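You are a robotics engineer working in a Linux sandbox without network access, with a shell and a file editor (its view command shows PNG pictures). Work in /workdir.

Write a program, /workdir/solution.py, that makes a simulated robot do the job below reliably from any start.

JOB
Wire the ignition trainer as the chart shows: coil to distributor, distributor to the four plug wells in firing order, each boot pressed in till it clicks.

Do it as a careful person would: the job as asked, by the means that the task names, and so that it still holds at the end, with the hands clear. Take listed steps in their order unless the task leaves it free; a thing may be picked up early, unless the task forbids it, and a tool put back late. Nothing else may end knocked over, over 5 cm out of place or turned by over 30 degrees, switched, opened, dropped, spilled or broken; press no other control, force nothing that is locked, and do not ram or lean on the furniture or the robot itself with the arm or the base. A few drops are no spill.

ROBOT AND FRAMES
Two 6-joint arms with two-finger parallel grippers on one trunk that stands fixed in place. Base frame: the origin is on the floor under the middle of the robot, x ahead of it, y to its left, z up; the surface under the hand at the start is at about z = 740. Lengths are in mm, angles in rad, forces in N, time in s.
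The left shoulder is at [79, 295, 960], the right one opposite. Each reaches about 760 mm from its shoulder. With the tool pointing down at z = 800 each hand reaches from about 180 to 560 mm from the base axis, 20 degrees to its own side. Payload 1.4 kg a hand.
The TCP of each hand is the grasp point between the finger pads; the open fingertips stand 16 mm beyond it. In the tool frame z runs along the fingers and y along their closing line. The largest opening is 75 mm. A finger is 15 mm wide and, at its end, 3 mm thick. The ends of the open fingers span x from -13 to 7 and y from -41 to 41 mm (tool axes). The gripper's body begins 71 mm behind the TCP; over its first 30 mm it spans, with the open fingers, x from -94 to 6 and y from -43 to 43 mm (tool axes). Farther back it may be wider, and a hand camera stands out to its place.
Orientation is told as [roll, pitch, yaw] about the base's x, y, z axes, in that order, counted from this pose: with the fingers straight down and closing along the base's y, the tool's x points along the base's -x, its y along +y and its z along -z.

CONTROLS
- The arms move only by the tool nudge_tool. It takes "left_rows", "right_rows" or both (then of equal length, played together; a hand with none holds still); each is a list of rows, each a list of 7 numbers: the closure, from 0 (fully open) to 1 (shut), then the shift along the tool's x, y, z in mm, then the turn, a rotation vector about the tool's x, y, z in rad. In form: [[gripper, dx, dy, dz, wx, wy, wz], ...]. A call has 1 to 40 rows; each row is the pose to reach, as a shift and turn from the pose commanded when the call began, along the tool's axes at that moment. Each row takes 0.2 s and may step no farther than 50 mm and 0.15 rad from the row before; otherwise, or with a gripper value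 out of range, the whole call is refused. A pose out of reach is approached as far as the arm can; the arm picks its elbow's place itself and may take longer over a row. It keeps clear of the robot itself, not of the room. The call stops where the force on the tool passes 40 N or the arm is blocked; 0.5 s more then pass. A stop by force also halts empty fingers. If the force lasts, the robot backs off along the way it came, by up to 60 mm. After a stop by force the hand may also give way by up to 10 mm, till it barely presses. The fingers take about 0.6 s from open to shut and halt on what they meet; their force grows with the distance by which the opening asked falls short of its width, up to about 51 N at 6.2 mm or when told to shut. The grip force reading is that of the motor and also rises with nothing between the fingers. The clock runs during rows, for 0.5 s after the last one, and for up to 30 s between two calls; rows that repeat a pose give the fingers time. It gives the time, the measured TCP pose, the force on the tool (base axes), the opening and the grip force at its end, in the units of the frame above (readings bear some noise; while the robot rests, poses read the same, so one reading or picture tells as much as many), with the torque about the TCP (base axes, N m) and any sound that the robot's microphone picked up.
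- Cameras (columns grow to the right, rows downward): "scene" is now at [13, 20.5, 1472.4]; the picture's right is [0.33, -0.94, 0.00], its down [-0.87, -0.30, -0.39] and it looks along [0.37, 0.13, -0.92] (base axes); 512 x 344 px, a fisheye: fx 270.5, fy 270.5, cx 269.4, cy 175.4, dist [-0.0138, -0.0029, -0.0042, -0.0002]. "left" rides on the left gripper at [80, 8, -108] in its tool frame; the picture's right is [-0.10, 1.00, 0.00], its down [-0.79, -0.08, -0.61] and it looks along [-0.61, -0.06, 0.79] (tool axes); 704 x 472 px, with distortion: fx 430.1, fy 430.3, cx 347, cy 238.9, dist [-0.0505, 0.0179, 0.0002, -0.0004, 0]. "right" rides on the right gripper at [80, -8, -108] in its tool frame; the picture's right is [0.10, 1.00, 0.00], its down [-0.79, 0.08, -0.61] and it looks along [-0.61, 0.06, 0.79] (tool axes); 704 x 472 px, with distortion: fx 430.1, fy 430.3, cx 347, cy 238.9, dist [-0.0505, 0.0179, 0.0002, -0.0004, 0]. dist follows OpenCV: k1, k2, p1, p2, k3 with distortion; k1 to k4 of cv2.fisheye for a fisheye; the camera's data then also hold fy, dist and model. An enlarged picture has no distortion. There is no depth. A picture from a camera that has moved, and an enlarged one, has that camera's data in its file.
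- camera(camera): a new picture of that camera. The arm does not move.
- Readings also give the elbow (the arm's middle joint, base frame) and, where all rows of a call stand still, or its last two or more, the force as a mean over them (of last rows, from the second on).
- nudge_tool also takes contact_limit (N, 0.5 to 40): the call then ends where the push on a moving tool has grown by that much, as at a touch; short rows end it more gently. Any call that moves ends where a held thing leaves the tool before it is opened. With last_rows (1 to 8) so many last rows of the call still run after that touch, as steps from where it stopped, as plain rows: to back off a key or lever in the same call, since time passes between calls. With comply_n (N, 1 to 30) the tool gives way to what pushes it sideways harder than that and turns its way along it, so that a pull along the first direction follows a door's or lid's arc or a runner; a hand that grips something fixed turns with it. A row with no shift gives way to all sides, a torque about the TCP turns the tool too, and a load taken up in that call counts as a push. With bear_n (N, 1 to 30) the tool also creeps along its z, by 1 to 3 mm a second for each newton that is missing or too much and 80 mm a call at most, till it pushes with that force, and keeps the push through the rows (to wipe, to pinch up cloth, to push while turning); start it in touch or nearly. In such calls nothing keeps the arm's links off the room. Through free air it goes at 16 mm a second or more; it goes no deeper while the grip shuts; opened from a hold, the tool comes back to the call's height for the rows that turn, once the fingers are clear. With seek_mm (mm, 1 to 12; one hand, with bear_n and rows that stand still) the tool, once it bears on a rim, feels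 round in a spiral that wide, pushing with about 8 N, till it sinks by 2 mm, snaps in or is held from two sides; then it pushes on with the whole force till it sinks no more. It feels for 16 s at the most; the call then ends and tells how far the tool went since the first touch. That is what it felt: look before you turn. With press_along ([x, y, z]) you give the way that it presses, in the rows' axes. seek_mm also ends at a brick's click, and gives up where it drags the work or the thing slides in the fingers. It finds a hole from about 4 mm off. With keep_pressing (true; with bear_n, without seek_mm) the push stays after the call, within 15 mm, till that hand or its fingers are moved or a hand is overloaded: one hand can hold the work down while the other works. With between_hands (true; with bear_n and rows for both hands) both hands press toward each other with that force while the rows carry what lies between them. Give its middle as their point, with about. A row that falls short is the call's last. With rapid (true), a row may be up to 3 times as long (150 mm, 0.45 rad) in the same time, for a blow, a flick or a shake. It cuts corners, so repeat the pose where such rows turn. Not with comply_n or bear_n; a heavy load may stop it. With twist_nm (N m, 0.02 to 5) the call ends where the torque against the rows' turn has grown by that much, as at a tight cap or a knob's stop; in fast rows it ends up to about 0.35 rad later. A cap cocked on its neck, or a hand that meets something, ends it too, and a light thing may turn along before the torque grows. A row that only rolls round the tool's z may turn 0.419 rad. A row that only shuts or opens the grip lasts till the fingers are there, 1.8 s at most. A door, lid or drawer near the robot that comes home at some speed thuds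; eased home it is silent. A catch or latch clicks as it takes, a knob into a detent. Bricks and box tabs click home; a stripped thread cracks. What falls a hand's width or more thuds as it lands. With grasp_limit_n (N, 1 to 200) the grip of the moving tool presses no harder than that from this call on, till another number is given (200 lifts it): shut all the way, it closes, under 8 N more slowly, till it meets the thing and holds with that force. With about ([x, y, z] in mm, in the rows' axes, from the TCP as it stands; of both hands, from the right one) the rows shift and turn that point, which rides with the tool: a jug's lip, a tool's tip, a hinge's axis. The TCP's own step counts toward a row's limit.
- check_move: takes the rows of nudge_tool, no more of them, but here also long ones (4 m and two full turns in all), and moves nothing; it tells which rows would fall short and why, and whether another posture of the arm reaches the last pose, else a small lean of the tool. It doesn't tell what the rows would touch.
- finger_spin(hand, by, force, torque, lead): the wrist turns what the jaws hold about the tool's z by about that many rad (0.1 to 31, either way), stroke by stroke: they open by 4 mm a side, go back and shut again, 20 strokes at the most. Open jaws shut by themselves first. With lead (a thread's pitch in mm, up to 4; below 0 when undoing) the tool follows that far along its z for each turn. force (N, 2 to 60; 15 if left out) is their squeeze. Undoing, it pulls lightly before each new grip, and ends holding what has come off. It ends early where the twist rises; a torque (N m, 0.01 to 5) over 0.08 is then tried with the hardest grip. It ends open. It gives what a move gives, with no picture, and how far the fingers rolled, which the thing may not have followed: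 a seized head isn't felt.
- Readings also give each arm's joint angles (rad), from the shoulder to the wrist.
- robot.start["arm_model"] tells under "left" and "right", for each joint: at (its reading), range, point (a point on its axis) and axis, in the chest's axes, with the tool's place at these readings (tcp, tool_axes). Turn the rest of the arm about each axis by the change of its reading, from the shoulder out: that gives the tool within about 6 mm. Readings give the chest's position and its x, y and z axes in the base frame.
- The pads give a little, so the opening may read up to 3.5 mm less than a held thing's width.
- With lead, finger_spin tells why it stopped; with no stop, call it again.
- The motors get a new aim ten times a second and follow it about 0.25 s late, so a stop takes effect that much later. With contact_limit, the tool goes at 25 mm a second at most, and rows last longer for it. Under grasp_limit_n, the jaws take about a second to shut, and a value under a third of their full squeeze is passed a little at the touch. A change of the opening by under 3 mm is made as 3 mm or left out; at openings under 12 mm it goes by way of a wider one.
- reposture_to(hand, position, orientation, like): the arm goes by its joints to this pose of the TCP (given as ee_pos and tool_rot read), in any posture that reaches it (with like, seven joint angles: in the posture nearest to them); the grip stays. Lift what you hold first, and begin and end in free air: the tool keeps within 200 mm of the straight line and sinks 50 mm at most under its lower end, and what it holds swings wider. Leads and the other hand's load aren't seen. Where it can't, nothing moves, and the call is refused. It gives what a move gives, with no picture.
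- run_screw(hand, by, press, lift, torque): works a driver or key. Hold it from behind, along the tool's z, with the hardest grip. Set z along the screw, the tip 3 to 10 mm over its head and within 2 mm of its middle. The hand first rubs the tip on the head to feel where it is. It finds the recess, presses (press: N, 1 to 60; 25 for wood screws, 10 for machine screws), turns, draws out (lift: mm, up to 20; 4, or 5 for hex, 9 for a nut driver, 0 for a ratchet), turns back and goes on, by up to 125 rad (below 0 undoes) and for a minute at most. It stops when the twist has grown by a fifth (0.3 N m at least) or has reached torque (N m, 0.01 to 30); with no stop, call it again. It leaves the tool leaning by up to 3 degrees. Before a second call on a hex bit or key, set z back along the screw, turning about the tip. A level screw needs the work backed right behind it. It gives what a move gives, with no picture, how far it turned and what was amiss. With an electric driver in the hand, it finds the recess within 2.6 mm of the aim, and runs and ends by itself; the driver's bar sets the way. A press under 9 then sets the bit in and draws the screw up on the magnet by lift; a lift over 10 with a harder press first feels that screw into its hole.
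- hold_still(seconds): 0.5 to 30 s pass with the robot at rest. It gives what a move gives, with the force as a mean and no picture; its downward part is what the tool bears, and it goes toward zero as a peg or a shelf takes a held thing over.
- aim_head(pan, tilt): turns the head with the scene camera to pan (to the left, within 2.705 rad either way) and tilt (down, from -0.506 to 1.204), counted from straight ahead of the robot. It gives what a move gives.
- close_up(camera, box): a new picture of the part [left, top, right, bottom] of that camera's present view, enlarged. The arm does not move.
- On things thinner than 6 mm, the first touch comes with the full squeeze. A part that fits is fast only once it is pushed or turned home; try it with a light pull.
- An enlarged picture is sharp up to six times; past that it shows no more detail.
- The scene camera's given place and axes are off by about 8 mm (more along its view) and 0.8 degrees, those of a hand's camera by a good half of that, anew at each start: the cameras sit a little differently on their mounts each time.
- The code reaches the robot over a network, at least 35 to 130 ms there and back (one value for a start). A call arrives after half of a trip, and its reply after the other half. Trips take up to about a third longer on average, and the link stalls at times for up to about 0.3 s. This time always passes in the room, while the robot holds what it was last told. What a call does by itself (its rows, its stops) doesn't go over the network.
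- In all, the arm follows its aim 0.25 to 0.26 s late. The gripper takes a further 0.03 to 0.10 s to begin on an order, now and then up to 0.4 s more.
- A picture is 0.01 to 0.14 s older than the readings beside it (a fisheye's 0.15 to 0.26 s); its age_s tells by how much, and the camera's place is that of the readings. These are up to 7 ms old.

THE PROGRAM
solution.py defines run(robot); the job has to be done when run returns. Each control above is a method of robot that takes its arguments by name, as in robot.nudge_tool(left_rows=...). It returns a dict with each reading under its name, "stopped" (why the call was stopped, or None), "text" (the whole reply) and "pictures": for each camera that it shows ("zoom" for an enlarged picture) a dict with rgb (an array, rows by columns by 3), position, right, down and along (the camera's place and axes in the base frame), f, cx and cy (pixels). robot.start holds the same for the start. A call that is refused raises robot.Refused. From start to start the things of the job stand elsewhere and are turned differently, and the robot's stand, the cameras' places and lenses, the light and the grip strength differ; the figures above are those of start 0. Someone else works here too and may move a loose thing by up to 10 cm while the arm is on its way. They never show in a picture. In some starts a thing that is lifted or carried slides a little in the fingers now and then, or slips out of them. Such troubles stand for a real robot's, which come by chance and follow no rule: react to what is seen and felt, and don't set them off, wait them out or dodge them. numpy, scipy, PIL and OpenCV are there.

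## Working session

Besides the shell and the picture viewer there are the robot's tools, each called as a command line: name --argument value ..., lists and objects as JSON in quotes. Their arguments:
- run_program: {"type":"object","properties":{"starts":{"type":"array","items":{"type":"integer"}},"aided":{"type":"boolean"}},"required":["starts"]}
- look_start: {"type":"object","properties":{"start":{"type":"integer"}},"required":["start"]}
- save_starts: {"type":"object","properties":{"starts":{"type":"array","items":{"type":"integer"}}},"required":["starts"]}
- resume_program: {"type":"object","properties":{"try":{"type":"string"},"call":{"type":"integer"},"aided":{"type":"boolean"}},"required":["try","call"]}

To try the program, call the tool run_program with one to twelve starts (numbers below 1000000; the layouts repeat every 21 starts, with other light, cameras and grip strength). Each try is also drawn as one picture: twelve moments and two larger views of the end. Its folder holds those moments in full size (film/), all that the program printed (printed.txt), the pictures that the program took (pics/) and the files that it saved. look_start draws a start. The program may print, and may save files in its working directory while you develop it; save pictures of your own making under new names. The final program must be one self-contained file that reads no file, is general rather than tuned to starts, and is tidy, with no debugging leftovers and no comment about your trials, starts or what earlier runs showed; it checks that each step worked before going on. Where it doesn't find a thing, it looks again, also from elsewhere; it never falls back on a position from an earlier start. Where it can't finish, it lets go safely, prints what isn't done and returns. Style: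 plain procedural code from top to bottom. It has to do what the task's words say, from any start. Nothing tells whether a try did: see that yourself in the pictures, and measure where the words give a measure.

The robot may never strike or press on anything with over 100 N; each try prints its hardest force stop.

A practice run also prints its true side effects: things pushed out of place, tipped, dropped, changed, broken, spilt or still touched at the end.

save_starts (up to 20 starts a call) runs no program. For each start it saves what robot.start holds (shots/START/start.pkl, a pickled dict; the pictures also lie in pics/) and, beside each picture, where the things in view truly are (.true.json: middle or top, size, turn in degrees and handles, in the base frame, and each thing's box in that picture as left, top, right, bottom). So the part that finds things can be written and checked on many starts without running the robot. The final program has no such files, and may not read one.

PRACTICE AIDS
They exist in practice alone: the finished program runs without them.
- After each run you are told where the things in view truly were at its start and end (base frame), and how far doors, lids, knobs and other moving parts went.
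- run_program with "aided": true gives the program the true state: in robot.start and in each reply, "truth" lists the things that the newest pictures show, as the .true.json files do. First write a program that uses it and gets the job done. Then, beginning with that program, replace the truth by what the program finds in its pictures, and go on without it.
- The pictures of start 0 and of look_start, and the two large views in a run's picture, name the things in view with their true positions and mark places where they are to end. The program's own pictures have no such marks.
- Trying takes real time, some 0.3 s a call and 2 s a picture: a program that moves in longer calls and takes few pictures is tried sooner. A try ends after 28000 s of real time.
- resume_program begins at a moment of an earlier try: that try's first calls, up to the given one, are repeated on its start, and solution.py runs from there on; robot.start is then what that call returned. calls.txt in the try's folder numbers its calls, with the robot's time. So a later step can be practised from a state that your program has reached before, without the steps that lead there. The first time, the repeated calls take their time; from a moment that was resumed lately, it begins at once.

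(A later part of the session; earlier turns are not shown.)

View /workdir/v/m.png

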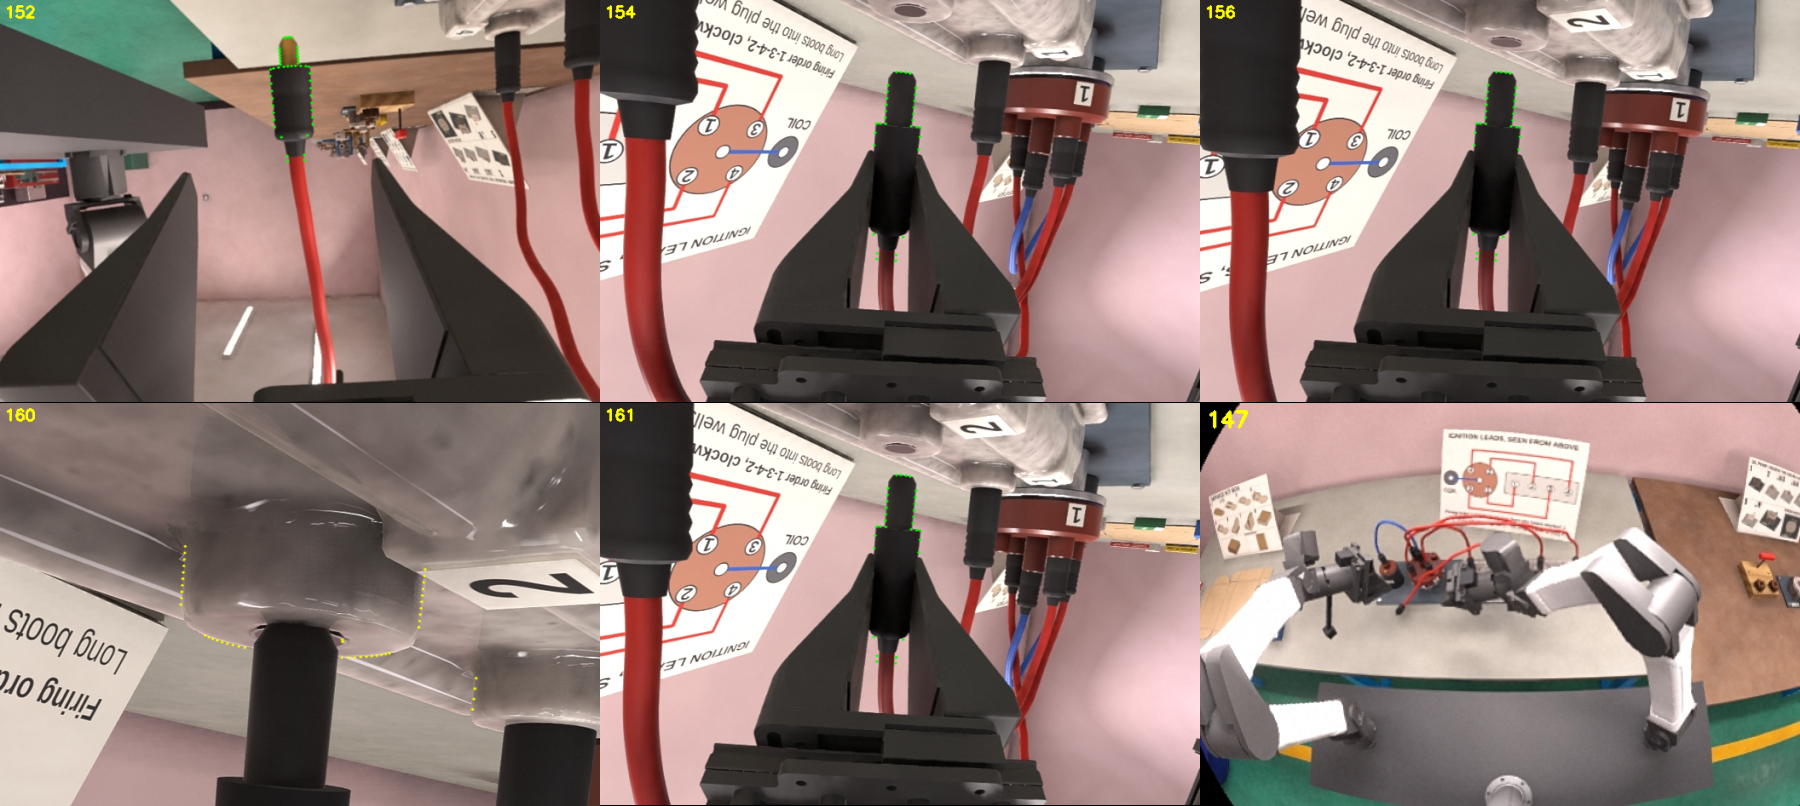

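```bash
cd /workdir && wc -l parts/*
```

```text
  167 parts/10_base.py
  194 parts/20_cams.py
  106 parts/25_hand.py
  116 parts/30_trainer.py
  118 parts/35_boots.py
  273 parts/40_motion.py
   71 parts/50_setup.py
  145 parts/55_look.py
  285 parts/60_take.py
  209 parts/70_plug.py
  221 parts/80_job.py
 1905 total
```

```bash
cd /workdir && cat parts/10_base* parts/20_cams* parts/25_hand*
```

```text
"""Wire the ignition trainer: coil to distributor, then the plug leads in firing order.

Lengths are in mm and angles in rad. "World" is the base frame as the scene camera sees the
trainer in it. Each arm's readings are tied to the world by an error model that every picture
of its hand camera refines.
"""
import itertools
from types import SimpleNamespace

import cv2
import numpy as np
from scipy import ndimage
from scipy.sparse import coo_matrix
from scipy.sparse.csgraph import dijkstra
from scipy.spatial import cKDTree

SIDE = {"left": 1, "right": -1}
OTHER = {"left": "right", "right": "left"}
X, Y, UP = np.eye(3)
TABLE = 740.0

# The trainer in its own frame: origin under the distributor's middle, x away from the robot.
SOCKETS = {
    "coil": (0, 104, 842), "centre": (0, 0, 848),
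    "tower 1": (-25, -25, 834), "tower 3": (-25, 25, 834),
    "tower 4": (25, 25, 834), "tower 2": (25, -25, 834),
    "well 1": (0, -126, 800), "well 2": (0, -214, 800),
    "well 3": (0, -302, 800), "well 4": (0, -390, 800),
}
PLATE = (-72.0, 72.0, -459.7, 153.7, 746.0)  # near, far, right, left, top

# Boots: length and radius of the nose, and whole length without the strain relief.
BOOTS = {"short": (13.0, 4.0, 43.0), "long": (20.0, 5.5, 64.0)}
BOOT_RADIUS = 9.0

# Leads in the order of the job: the cord's length and the sockets of its left and right end.
LEADS = {
    "coil lead": (240.0, "coil", "centre"),
    "lead 1": (280.0, "tower 1", "well 1"),
    "lead 3": (490.0, "tower 3", "well 3"),
    "lead 4": (590.0, "tower 4", "well 4"),
    "lead 2": (370.0, "tower 2", "well 2"),
}
# The last tower can only be got at from the right, so the left hand passes this lead's end on.
PASSED_ON = "lead 2"
PATIENCE = 4  # setbacks that are put up with for one lead
MOST_LAID = 4  # times that other leads are laid aside for one lead


# ---------------------------------------------------------------- geometry

def unit(v):
    v = np.asarray(v, float)
    return v / np.maximum(np.linalg.norm(v, axis=-1, keepdims=True), 1e-9)


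def size(v):
    return np.linalg.norm(v, axis=-1)


def turn(w):
    return cv2.Rodrigues(np.asarray(w, float))[0]


def turn_of(R):
    return cv2.Rodrigues(np.ascontiguousarray(R))[0].ravel()


def across(v, axis):
    """The unit part of v that is square to the unit vector axis."""
    return unit(v - axis * np.sum(v * axis, -1, keepdims=True))


def heading(angle):
    return np.stack([np.cos(angle), np.sin(angle), np.zeros_like(angle)], -1)


POINTING_DOWN = np.diag([-1.0, 1.0, -1.0])


def tool_axes(azimuth, tilt):
    """A tool that is swung up from straight down toward the azimuth, its camera underneath."""
    return turn(azimuth * UP) @ turn(-tilt * Y) @ POINTING_DOWN


# ---------------------------------------------------------------- kinematics

JOINT_LOW = np.array([-2.583, -1.535, 0.035, -1.535, 0.035, -2.059])
JOINT_HIGH = np.array([3.019, 2.059, 3.054, 1.535, 3.106, 2.059])
UPPER_ARM, FOREARM, WRIST_LINK = 264.0, 252.24, 74.0
WRIST_TO_TCP = np.array([44.0, 0.0, 166.3])


def about(axis, angle):
    """Rotations about a unit axis by one or many angles."""
    K, angle = np.cross(np.eye(3), axis), np.asarray(angle)[..., None, None]
    return np.eye(3) + np.sin(angle) * K + (1 - np.cos(angle)) * (K @ K)


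def chain(hand, q):
    """The tool's place and axes, and the joints' places and axes, for one or many postures."""
    s, q = SIDE[hand], np.moveaxis(q, -1, 0)
    R = about(UP, -s * q[0])
    p = (60, 300 * s, 960) + 20 * R[..., 0]
    points, axes = [p - 20 * R[..., 0]], [-s * R[..., 2]]
    for angle, link in ((q[1], (0, 0, UPPER_ARM)), (q[2] - np.pi / 2, (245, 0, 60)),
                        (q[3], (WRIST_LINK, 0, 0))):
        points.append(p)
        axes.append(R[..., 1])
        R = R @ about(Y, angle)
        p = p + R @ link
    axes.append(s * R[..., 2])
    R = R @ about(UP, s * (q[4] - np.pi / 2))
    axes.append(-s * R[..., 0])
    R = R @ about(X, -s * q[5]) @ about(Y, np.pi / 2)
    return p + R @ WRIST_TO_TCP, R, np.stack(points + [p, p], -2), np.stack(axes, -2)


def solve(hand, p, R, offsets=0.0):
    """Joint angles for one or many tool poses, and how far (rad) they stay from any limit."""
    s = SIDE[hand]
    x, y, z = R[..., 0], R[..., 1], R[..., 2]
    wrist = p - R @ WRIST_TO_TCP - (60, 300 * s, 960)
    azimuth = np.arctan2(wrist[..., 1], wrist[..., 0])
    out = np.stack([np.cos(azimuth), np.sin(azimuth), 0 * azimuth], -1)
    slope = np.arctan2(z[..., 2], np.sum(z * out, -1))
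    slope = np.where(slope > np.pi / 2, slope - 2 * np.pi, slope)
    swing = np.arcsin(np.clip(np.sum(z * np.cross(UP, out), -1), -1, 1))
    normal = np.cos(slope)[..., None] * UP - np.sin(slope)[..., None] * out
    roll = np.arctan2(np.sum(normal * y, -1), -np.sum(normal * x, -1))
    a = size(wrist[..., :2]) - 20 - WRIST_LINK * np.cos(slope)
    b = wrist[..., 2] - WRIST_LINK * np.sin(slope)
    span, spread = np.hypot(a, b), UPPER_ARM ** 2 - FOREARM ** 2
    upper = np.arctan2(b, a) + np.arccos(np.clip((span + spread / span) / (2 * UPPER_ARM), -1, 1))
    lower = np.arctan2(b, a) - np.arccos(np.clip((span - spread / span) / (2 * FOREARM), -1, 1))
    lower = lower - np.arctan2(60, 245)
    q = np.stack([-s * azimuth, np.pi / 2 - upper, upper - lower, lower - slope,
                  np.pi / 2 + s * swing, -s * roll], -1)
    room = np.minimum(q - offsets - JOINT_LOW, JOINT_HIGH - q + offsets).min(-1)
    return q, np.minimum(room, (UPPER_ARM + FOREARM - span) / 150)


def read_pose(reply, hand):
    roll, pitch, yaw = reply[hand + "_tool_rot"]
    R = turn(yaw * UP) @ turn(pitch * Y) @ turn(roll * X) @ POINTING_DOWN
    return np.array(reply[hand + "_ee_pos"], float), R


# An arm's error model: offsets of the joints, their sag under the links' weight, a shift of the
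# arm's foot, and a shift and turn of the camera on its mount.
ARM_SPREAD = np.r_[[0.03] * 6, 0.002, 0.002, 0.005, 0.005, [9.0] * 3, [4.5, 3.5, 5.5], [0.006] * 3]
LINK_WEIGHTS = np.array([0.0147, 0.0098, 0.0039, 0.0039, 0.0059])  # N m for each mm of lever


def misreading(hand, q, errors):
    """By how much the joints' true angles exceed their readings q."""
    p, R, points, axes = chain(hand, q)
    middles = np.vstack([(points[1:4] + points[2:5]) / 2, points[4], p + R @ (-44, 0, -100)])
    loads = [np.cross(UP, LINK_WEIGHTS[j - 1:] @ (middles[j - 1:] - points[j])) @ axes[j]
             for j in range(1, 5)]
    return errors[:6] + np.r_[0, errors[6:10] * loads, 0]


def true_tool(hand, q, errors):
    """Where the tool is in the world when the joints read q."""
    p, R = chain(hand, q + misreading(hand, q, errors))[:2]
    return p + errors[10:13], R

# ---------------------------------------------------------------- cameras and outlines

def camera_axes(cam):
    return np.array([cam["right"], cam["down"], cam["along"]], float)


def placed(cam, position, axes):
    return dict(cam, position=position, right=axes[0], down=axes[1], along=axes[2])


def nudged_camera(cam, change):
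    """The camera after a shift (the first three values) and a turn about its own place."""
    return placed(cam, cam["position"] + change[:3], camera_axes(cam) @ turn(change[3:6]).T)


def project(cam, points):
    local = (np.asarray(points, float) - cam["position"]) @ camera_axes(cam).T
    flat = local[..., :2] / np.maximum(local[..., 2:], 1.0)
    r2 = np.sum(flat ** 2, -1, keepdims=True)
    k = cam.get("dist")
    if cam.get("model") == "fisheye":
        angle = np.arctan(np.sqrt(r2 + 1e-12))
        flat = flat * angle * np.polyval([*k[::-1], 1], angle ** 2) / np.sqrt(r2 + 1e-12)
    elif k is not None:
        r2, skew = np.minimum(r2, 2.0), np.array([k[3], k[2]])
        radial = np.polyval([k[4], k[1], k[0], 1], r2)
        flat = flat * (radial + 2 * flat @ skew[:, None]) + r2 * skew
    return flat * (cam["f"], cam.get("fy", cam["f"])) + (cam["cx"], cam["cy"])


def ray(cam, pixels):
    pixels = np.asarray(pixels, float)
    K = np.array([[cam["f"], 0, cam["cx"]], [0, cam.get("fy", cam["f"]), cam["cy"]], [0, 0, 1]])
    undo = cv2.fisheye.undistortPoints if cam.get("model") == "fisheye" else cv2.undistortPoints
    flat = undo(pixels.reshape(-1, 1, 2), K, np.array(cam.get("dist", [0] * 4), float))
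    local = np.c_[flat.reshape(-1, 2), np.ones(len(flat))]
    return unit(local @ camera_axes(cam)).reshape(*pixels.shape[:-1], 3)


def at_height(cam, pixels, z):
    d = ray(cam, pixels)
    return cam["position"] + d * (z - cam["position"][2]) / d[..., 2:]


def in_view(cam, pixels, rim=4):
    height, width = cam["rgb"].shape[:2]
    return np.all((pixels > rim) & (pixels < (width - 1 - rim, height - 1 - rim)), -1)


def prepared(picture):
    smooth = cv2.GaussianBlur(picture["rgb"].astype(np.float32), (0, 0), 0.8)
    return dict(picture, smooth=smooth, tones=np.log(smooth + 20))


def sample(image, pixels):
    grid = pixels.astype(np.float32).reshape(len(pixels), -1, 2)
    values = cv2.remap(image, grid, None, cv2.INTER_LINEAR, borderMode=cv2.BORDER_REPLICATE)
    return values.reshape(*pixels.shape[:-1], *image.shape[2:])


# An outline is an array of samples: place, direction along the edge, outward direction, and the
# way in which the colour's logarithm changes outward (all zero: any change).
DARK = np.array([1, 1, 1]) / 3
RED = np.array([-1, 0.5, 0.5])
BRASS = np.array([-0.4, -0.6, 1])
ANY = np.zeros(3)


def outline(places, along, outward, tone):
    return np.stack(np.broadcast_arrays(places, along, outward, tone), 1)


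def arc(centre, radius, tone, angles, u=X, v=Y):
    c, s = np.cos(angles)[:, None], np.sin(angles)[:, None]
    return outline(centre + radius * (c * u + s * v), c * v - s * u, c * u + s * v, tone)


def line(a, b, outward, tone, count):
    a, b = np.array(a, float), np.array(b, float)
    return outline(a + (b - a) * (np.arange(count)[:, None] + 0.5) / count, unit(b - a), outward, tone)


def flanks(eye, a, b, radius, tone, count):
    """The two sides of a cylinder from a to b, as seen from the eye."""
    axis = unit(b - a)
    toward = across(eye - a, axis)
    lean = radius / max((eye - a) @ toward, 2 * radius)
    sides = [lean * toward + s * np.sqrt(1 - lean ** 2) * np.cross(axis, toward) for s in (1, -1)]
    return np.concatenate([line(a + radius * n, b + radius * n, n, tone, count) for n in sides])


def drawn(cam, edges):
    """An outline's pixels, its outward normals there, and which samples can be seen."""
    pixels, ahead, beside = project(cam, [edges[:, 0], edges[:, 0] + 0.2 * edges[:, 1],
                                          edges[:, 0] + 0.2 * edges[:, 2]])
    normals = unit((ahead - pixels)[:, ::-1] * (1, -1))
    normals *= np.where(np.sum(normals * (beside - pixels), -1) < 0, -1, 1)[:, None]
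    seen = in_view(cam, pixels) & ((edges[:, 0] - cam["position"]) @ cam["along"] > 20)
    if "hidden" in cam:
        seen &= sample(cam["hidden"], pixels[:, None])[:, 0] == 0
    return pixels, normals, seen


def contrast(cam, pixels, step, tone):
    change = sample(cam["tones"], pixels + step) - sample(cam["tones"], pixels - step)
    return np.where(tone.any(-1), np.sum(change * tone, -1), 0.6 * size(change))


def snap(cam, edges, reach):
    """For each sample the best edge within reach (px): its pixel, its normal and a weight."""
    pixels, normals, seen = drawn(cam, edges)
    n, rows = normals[:, None], np.arange(len(edges))
    steps = np.arange(-reach - 0.5, reach + 0.6, 0.5)
    found = contrast(cam, pixels[:, None] + steps[:, None] * n, n, edges[:, None, 3])
    inner = found[:, 1:-1]
    peaks = (inner >= found[:, 2:]) & (inner > found[:, :-2])
    merit = peaks * np.sqrt(np.clip(inner, 0, 0.6)) * np.exp(-0.5 * (steps[1:-1] / reach) ** 2)
    best = merit.argmax(1)
    pixels = pixels + steps[best + 1, None] * normals
    # The edge proper lies where the colour is half way between those of its two sides.
    for _ in range(2):
        colours = sample(cam["smooth"], pixels[:, None] + np.linspace(-2, 2, 9)[:, None] * n)
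        jump = colours[:, -1:] - colours[:, :1]
        share = np.sum((colours - colours[:, :1]) * jump, -1) / (np.sum(jump ** 2, -1) + 1e-6)
        offset = 2.25 - 0.5 * np.clip(share, 0, 1).sum(1)
        pixels = pixels + np.clip(offset, -0.7, 0.7)[:, None] * normals
    return pixels, normals, seen * peaks[rows, best] * np.clip((inner[rows, best] - 0.04) / 0.1, 0, 1)


def search(views_of, prior, cov, count=6000, seed=0):
    """The values, of the many that the prior allows, at which the outlines suit their pictures best.

    views_of(values) lists pairs of a camera and an outline. Gives the values and their merit."""
    root, dice, parts = np.linalg.cholesky(cov), np.random.default_rng(seed), []
    nudged = [views_of(prior + 0.05 * column) for column in root.T]
    for k, (cam, edges) in enumerate(views_of(prior)):
        pixels, normals, seen = drawn(cam, edges)
        seen = np.flatnonzero(seen)[::1 + seen.sum() // 160]
        slopes = np.array([(project(v[k][0], v[k][1][seen, 0]) - pixels[seen]) / 0.05 for v in nudged])
        if len(seen):
            parts.append((cam, pixels[seen, None], normals[seen, None], edges[seen, None, 3], slopes))
    if not parts:
        return prior, 0.0
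    slopes = np.concatenate([part[4] for part in parts], 1)
    motion = np.einsum("inc,jnc->ij", slopes, slopes) / slopes.shape[1]
    step = max(np.sqrt(np.trace(motion)) / 6, 2.0)
    draws = 1.2 * dice.standard_normal((count, len(prior)))
    while True:
        merit = np.concatenate([
            np.clip(contrast(cam, pixels + np.einsum("di,inc->ndc", draws, slope), step * normals, tone)
                    / 0.25, -1, 1) for cam, pixels, normals, tone, slope in parts]).mean(0)
        merit -= 0.006 * np.sum(draws ** 2, 1)
        best = draws[np.argsort(-merit)[:40]]
        if step < 1.6:
            return prior + root @ best[0], merit.max()
        spread = np.linalg.cholesky(np.linalg.inv(2 * np.eye(len(prior)) + 2 * motion / step ** 2))
        draws = (best[:, None] + dice.standard_normal((40, 30, len(prior))) @ spread.T)
        draws, step = np.vstack([best, *draws]), step / 1.5


def support(views, within=1.2):
    """The share of the visible samples that lie on a fitting edge of their picture."""
    hits = total = 0
    for cam, edges in views:
        pixels, _, seen = drawn(cam, edges)
        found, _, weight = snap(cam, edges, 2 * within)
        hits += np.sum(weight * (size(found - pixels) < within))
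        total += seen.sum()
    return hits / max(total, 12)


def adjust(views_of, prior, cov, start=None, reaches=(8, 5, 3, 2, 2), noise=0.6):
    """Fit values to pictures: the values, their covariance and the support that they find."""
    x = np.array(prior if start is None else start, float)
    belief, deltas = np.linalg.inv(cov), 0.01 * np.sqrt(np.diag(cov))

    def pixels_at(values):
        return np.concatenate([project(cam, edges[:, 0]) for cam, edges in views_of(values)])

    for reach in reaches:
        found, normals, weight = (np.concatenate(part) for part in
                                  zip(*[snap(cam, edges, reach) for cam, edges in views_of(x)]))
        pixels = pixels_at(x)
        miss = np.sum((found - pixels) * normals, -1)
        J = np.stack([np.sum((pixels_at(x + d) - pixels) * normals, -1) for d in np.diag(deltas)], 1)
        J, step = J / deltas, np.zeros(len(x))
        for scale in np.linspace(reach, max(noise, reach / 4), 6):
            w = weight / (1 + ((miss - J @ step) / scale) ** 2) ** 2 / max(noise, reach / 3) ** 2
            information = belief + J.T @ (w[:, None] * J)
            step = np.linalg.solve(information, J.T @ (w * miss) + belief @ (prior - x))
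        x = x + step
    return x, np.linalg.inv(information), support(views_of(x), 2 * noise)



# ---------------------------------------------------------------- the hand and its camera

# A finger, in tool axes and outward from its inner face: its ridge on the camera's side and the
# slanting edge of its inner face.
FINGER_RIDGE = np.array([(6.5, 3, 16), (6.5, 4, 8), (6.5, 5.6, 0), (6.5, 6.7, -8), (6.5, 12.7, -24),
                         (6.5, 19.5, -40)])
FINGER_SLANT = np.array([(-4.9, 0, 16), (-8.4, 0, 12), (-14.1, 0, 6), (-20.2, 0, -2), (-29.1, 0, -16),
                         (-41.2, 0, -34)])


def mount(hand, errors=np.zeros(19)):
    """The hand camera's place and axes in the tool's frame."""
    s = SIDE[hand]
    along = unit([-0.609, -0.06 * s, 0.791])
    right = across(np.array([-0.0975 * s, 0.995, 0]), along)
    axes = np.array([right, np.cross(along, right), along])
    return np.array([79.8, 7.8 * s, -108]) + errors[13:16], axes @ turn(errors[16:19]).T


def joints_at_picture(hand, picture):
    place, axes = mount(hand)
    R = camera_axes(picture).T @ axes
    return solve(hand, picture["position"] - R @ place, R)[0]


def hand_camera(hand, picture, errors):
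    """The picture with the place and axes that its camera truly had, by the error model."""
    p, R = true_tool(hand, picture["joints"], errors)
    place, axes = mount(hand, errors)
    return placed(picture, p + R @ place, axes @ R.T)


def finger_outline(opening):
    parts = []
    for s in (1, -1):
        ridge, slant = ((edge + (0, opening / 2, 0)) * (1, s, 1) for edge in (FINGER_RIDGE, FINGER_SLANT))
        parts += [line(a, b, s * Y, DARK, 4) for a, b in itertools.pairwise(ridge)]
        parts += [line(a, b, (UP - X) / 2 - s * Y, DARK, 4) for a, b in itertools.pairwise(slant)]
        parts.append(line(ridge[0] - 2.7 * s * Y, ridge[0] - 0.5 * s * Y, UP, DARK, 4))
    return np.concatenate(parts)


def blotted(cam, bodies, rim):
    """A mask of what convex bodies, given by their corners, hide from the camera."""
    mask = np.zeros(cam["rgb"].shape[:2], np.uint8)
    for corners in bodies:
        hull = cv2.convexHull(np.clip(project(cam, corners), -9000, 9000).astype(np.int32))
        cv2.fillConvexPoly(mask, hull, 1)
        cv2.polylines(mask, [hull], True, 1, rim)
    return mask


def finger_bodies(opening):
    """The fingers, slice by slice, in the tool's frame."""
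    ridge = np.vstack([FINGER_RIDGE, (6.5, 27, -64)])
    bodies = []
    for s, (a, b) in itertools.product((1, -1), itertools.pairwise(ridge)):
        corners = [corner for x, y, z in (a, b) for corner in
                   ((x, y, z), (x, 0, z), (np.interp(z, (-64, -2, 16), (-62, -20.2, -4.9)), 0, z))]
        bodies.append((np.array(corners) + (0, opening / 2, 0)) * (1, s, 1))
    return bodies + [np.array(list(itertools.product((7, -94), (-70, 70), (-56, -66))))]


def find_mount(hand, picture, opening, errors, cov):
    """Refine the camera's mount from the fingers in its picture; also tell how well they fit."""
    edges, picture = finger_outline(opening), dict(picture, hidden=0 * picture["hidden"])

    def views_of(values):
        return [(placed(picture, *mount(hand, np.r_[errors[:13], values])), edges)]

    start = search(views_of, errors[13:], cov[13:, 13:])[0]
    values, spread, fit = adjust(views_of, errors[13:], cov[13:, 13:], start, (5, 3, 2))
    errors, cov = np.r_[errors[:13], values], cov.copy()
    cov[13:, 13:] = spread + np.diag([0.3] * 3 + [0.002] * 3) ** 2
    return errors, cov, fit


PICTURE_NOISE = np.diag([0.8] * 3 + [0.004] * 3) ** 2  # of a camera's pose, beyond the error model


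def learn_from(hand, pictures, edges_for, errors, cov, tries=1):
    """Fit a hand's pictures from one place to outlines in the world, and let the error model follow.

    Gives the fitted camera, the new errors and their covariance, and the fit's support."""
    def change_from(cam, values):
        other = hand_camera(hand, pictures[0], values)
        return np.r_[other["position"] - cam["position"], turn_of(camera_axes(other).T @ camera_axes(cam))]

    def views_of(values):
        moved = nudged_camera(cam, values)
        return [(placed(picture, moved["position"], camera_axes(moved)), edges) for picture in pictures]

    cam = hand_camera(hand, pictures[0], errors)
    J = np.stack([change_from(cam, errors + d) for d in np.diag(0.01 * ARM_SPREAD)], 1) / (0.01 * ARM_SPREAD)
    S = J @ cov @ J.T + PICTURE_NOISE
    edges, fits = edges_for(cam["position"]), []
    for start in [search(views_of, np.zeros(6), S, seed=seed)[0] for seed in range(tries)]:
        edges = edges_for(cam["position"] + start[:3])
        fits.append(adjust(views_of, np.zeros(6), S, start, (6, 4, 2.5, 2), 0.8))
    change, spread, fit = max(fits, key=lambda fit: fit[2] - 0.005 * fit[0] @ np.linalg.solve(S, fit[0]))
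    gain = cov @ J.T @ np.linalg.inv(S)
    learnt = errors + gain @ change
    learnt += gain @ (J @ (learnt - errors) - change_from(cam, learnt))
    return nudged_camera(cam, change), learnt, cov - gain @ (S - spread) @ gain.T, fit
```

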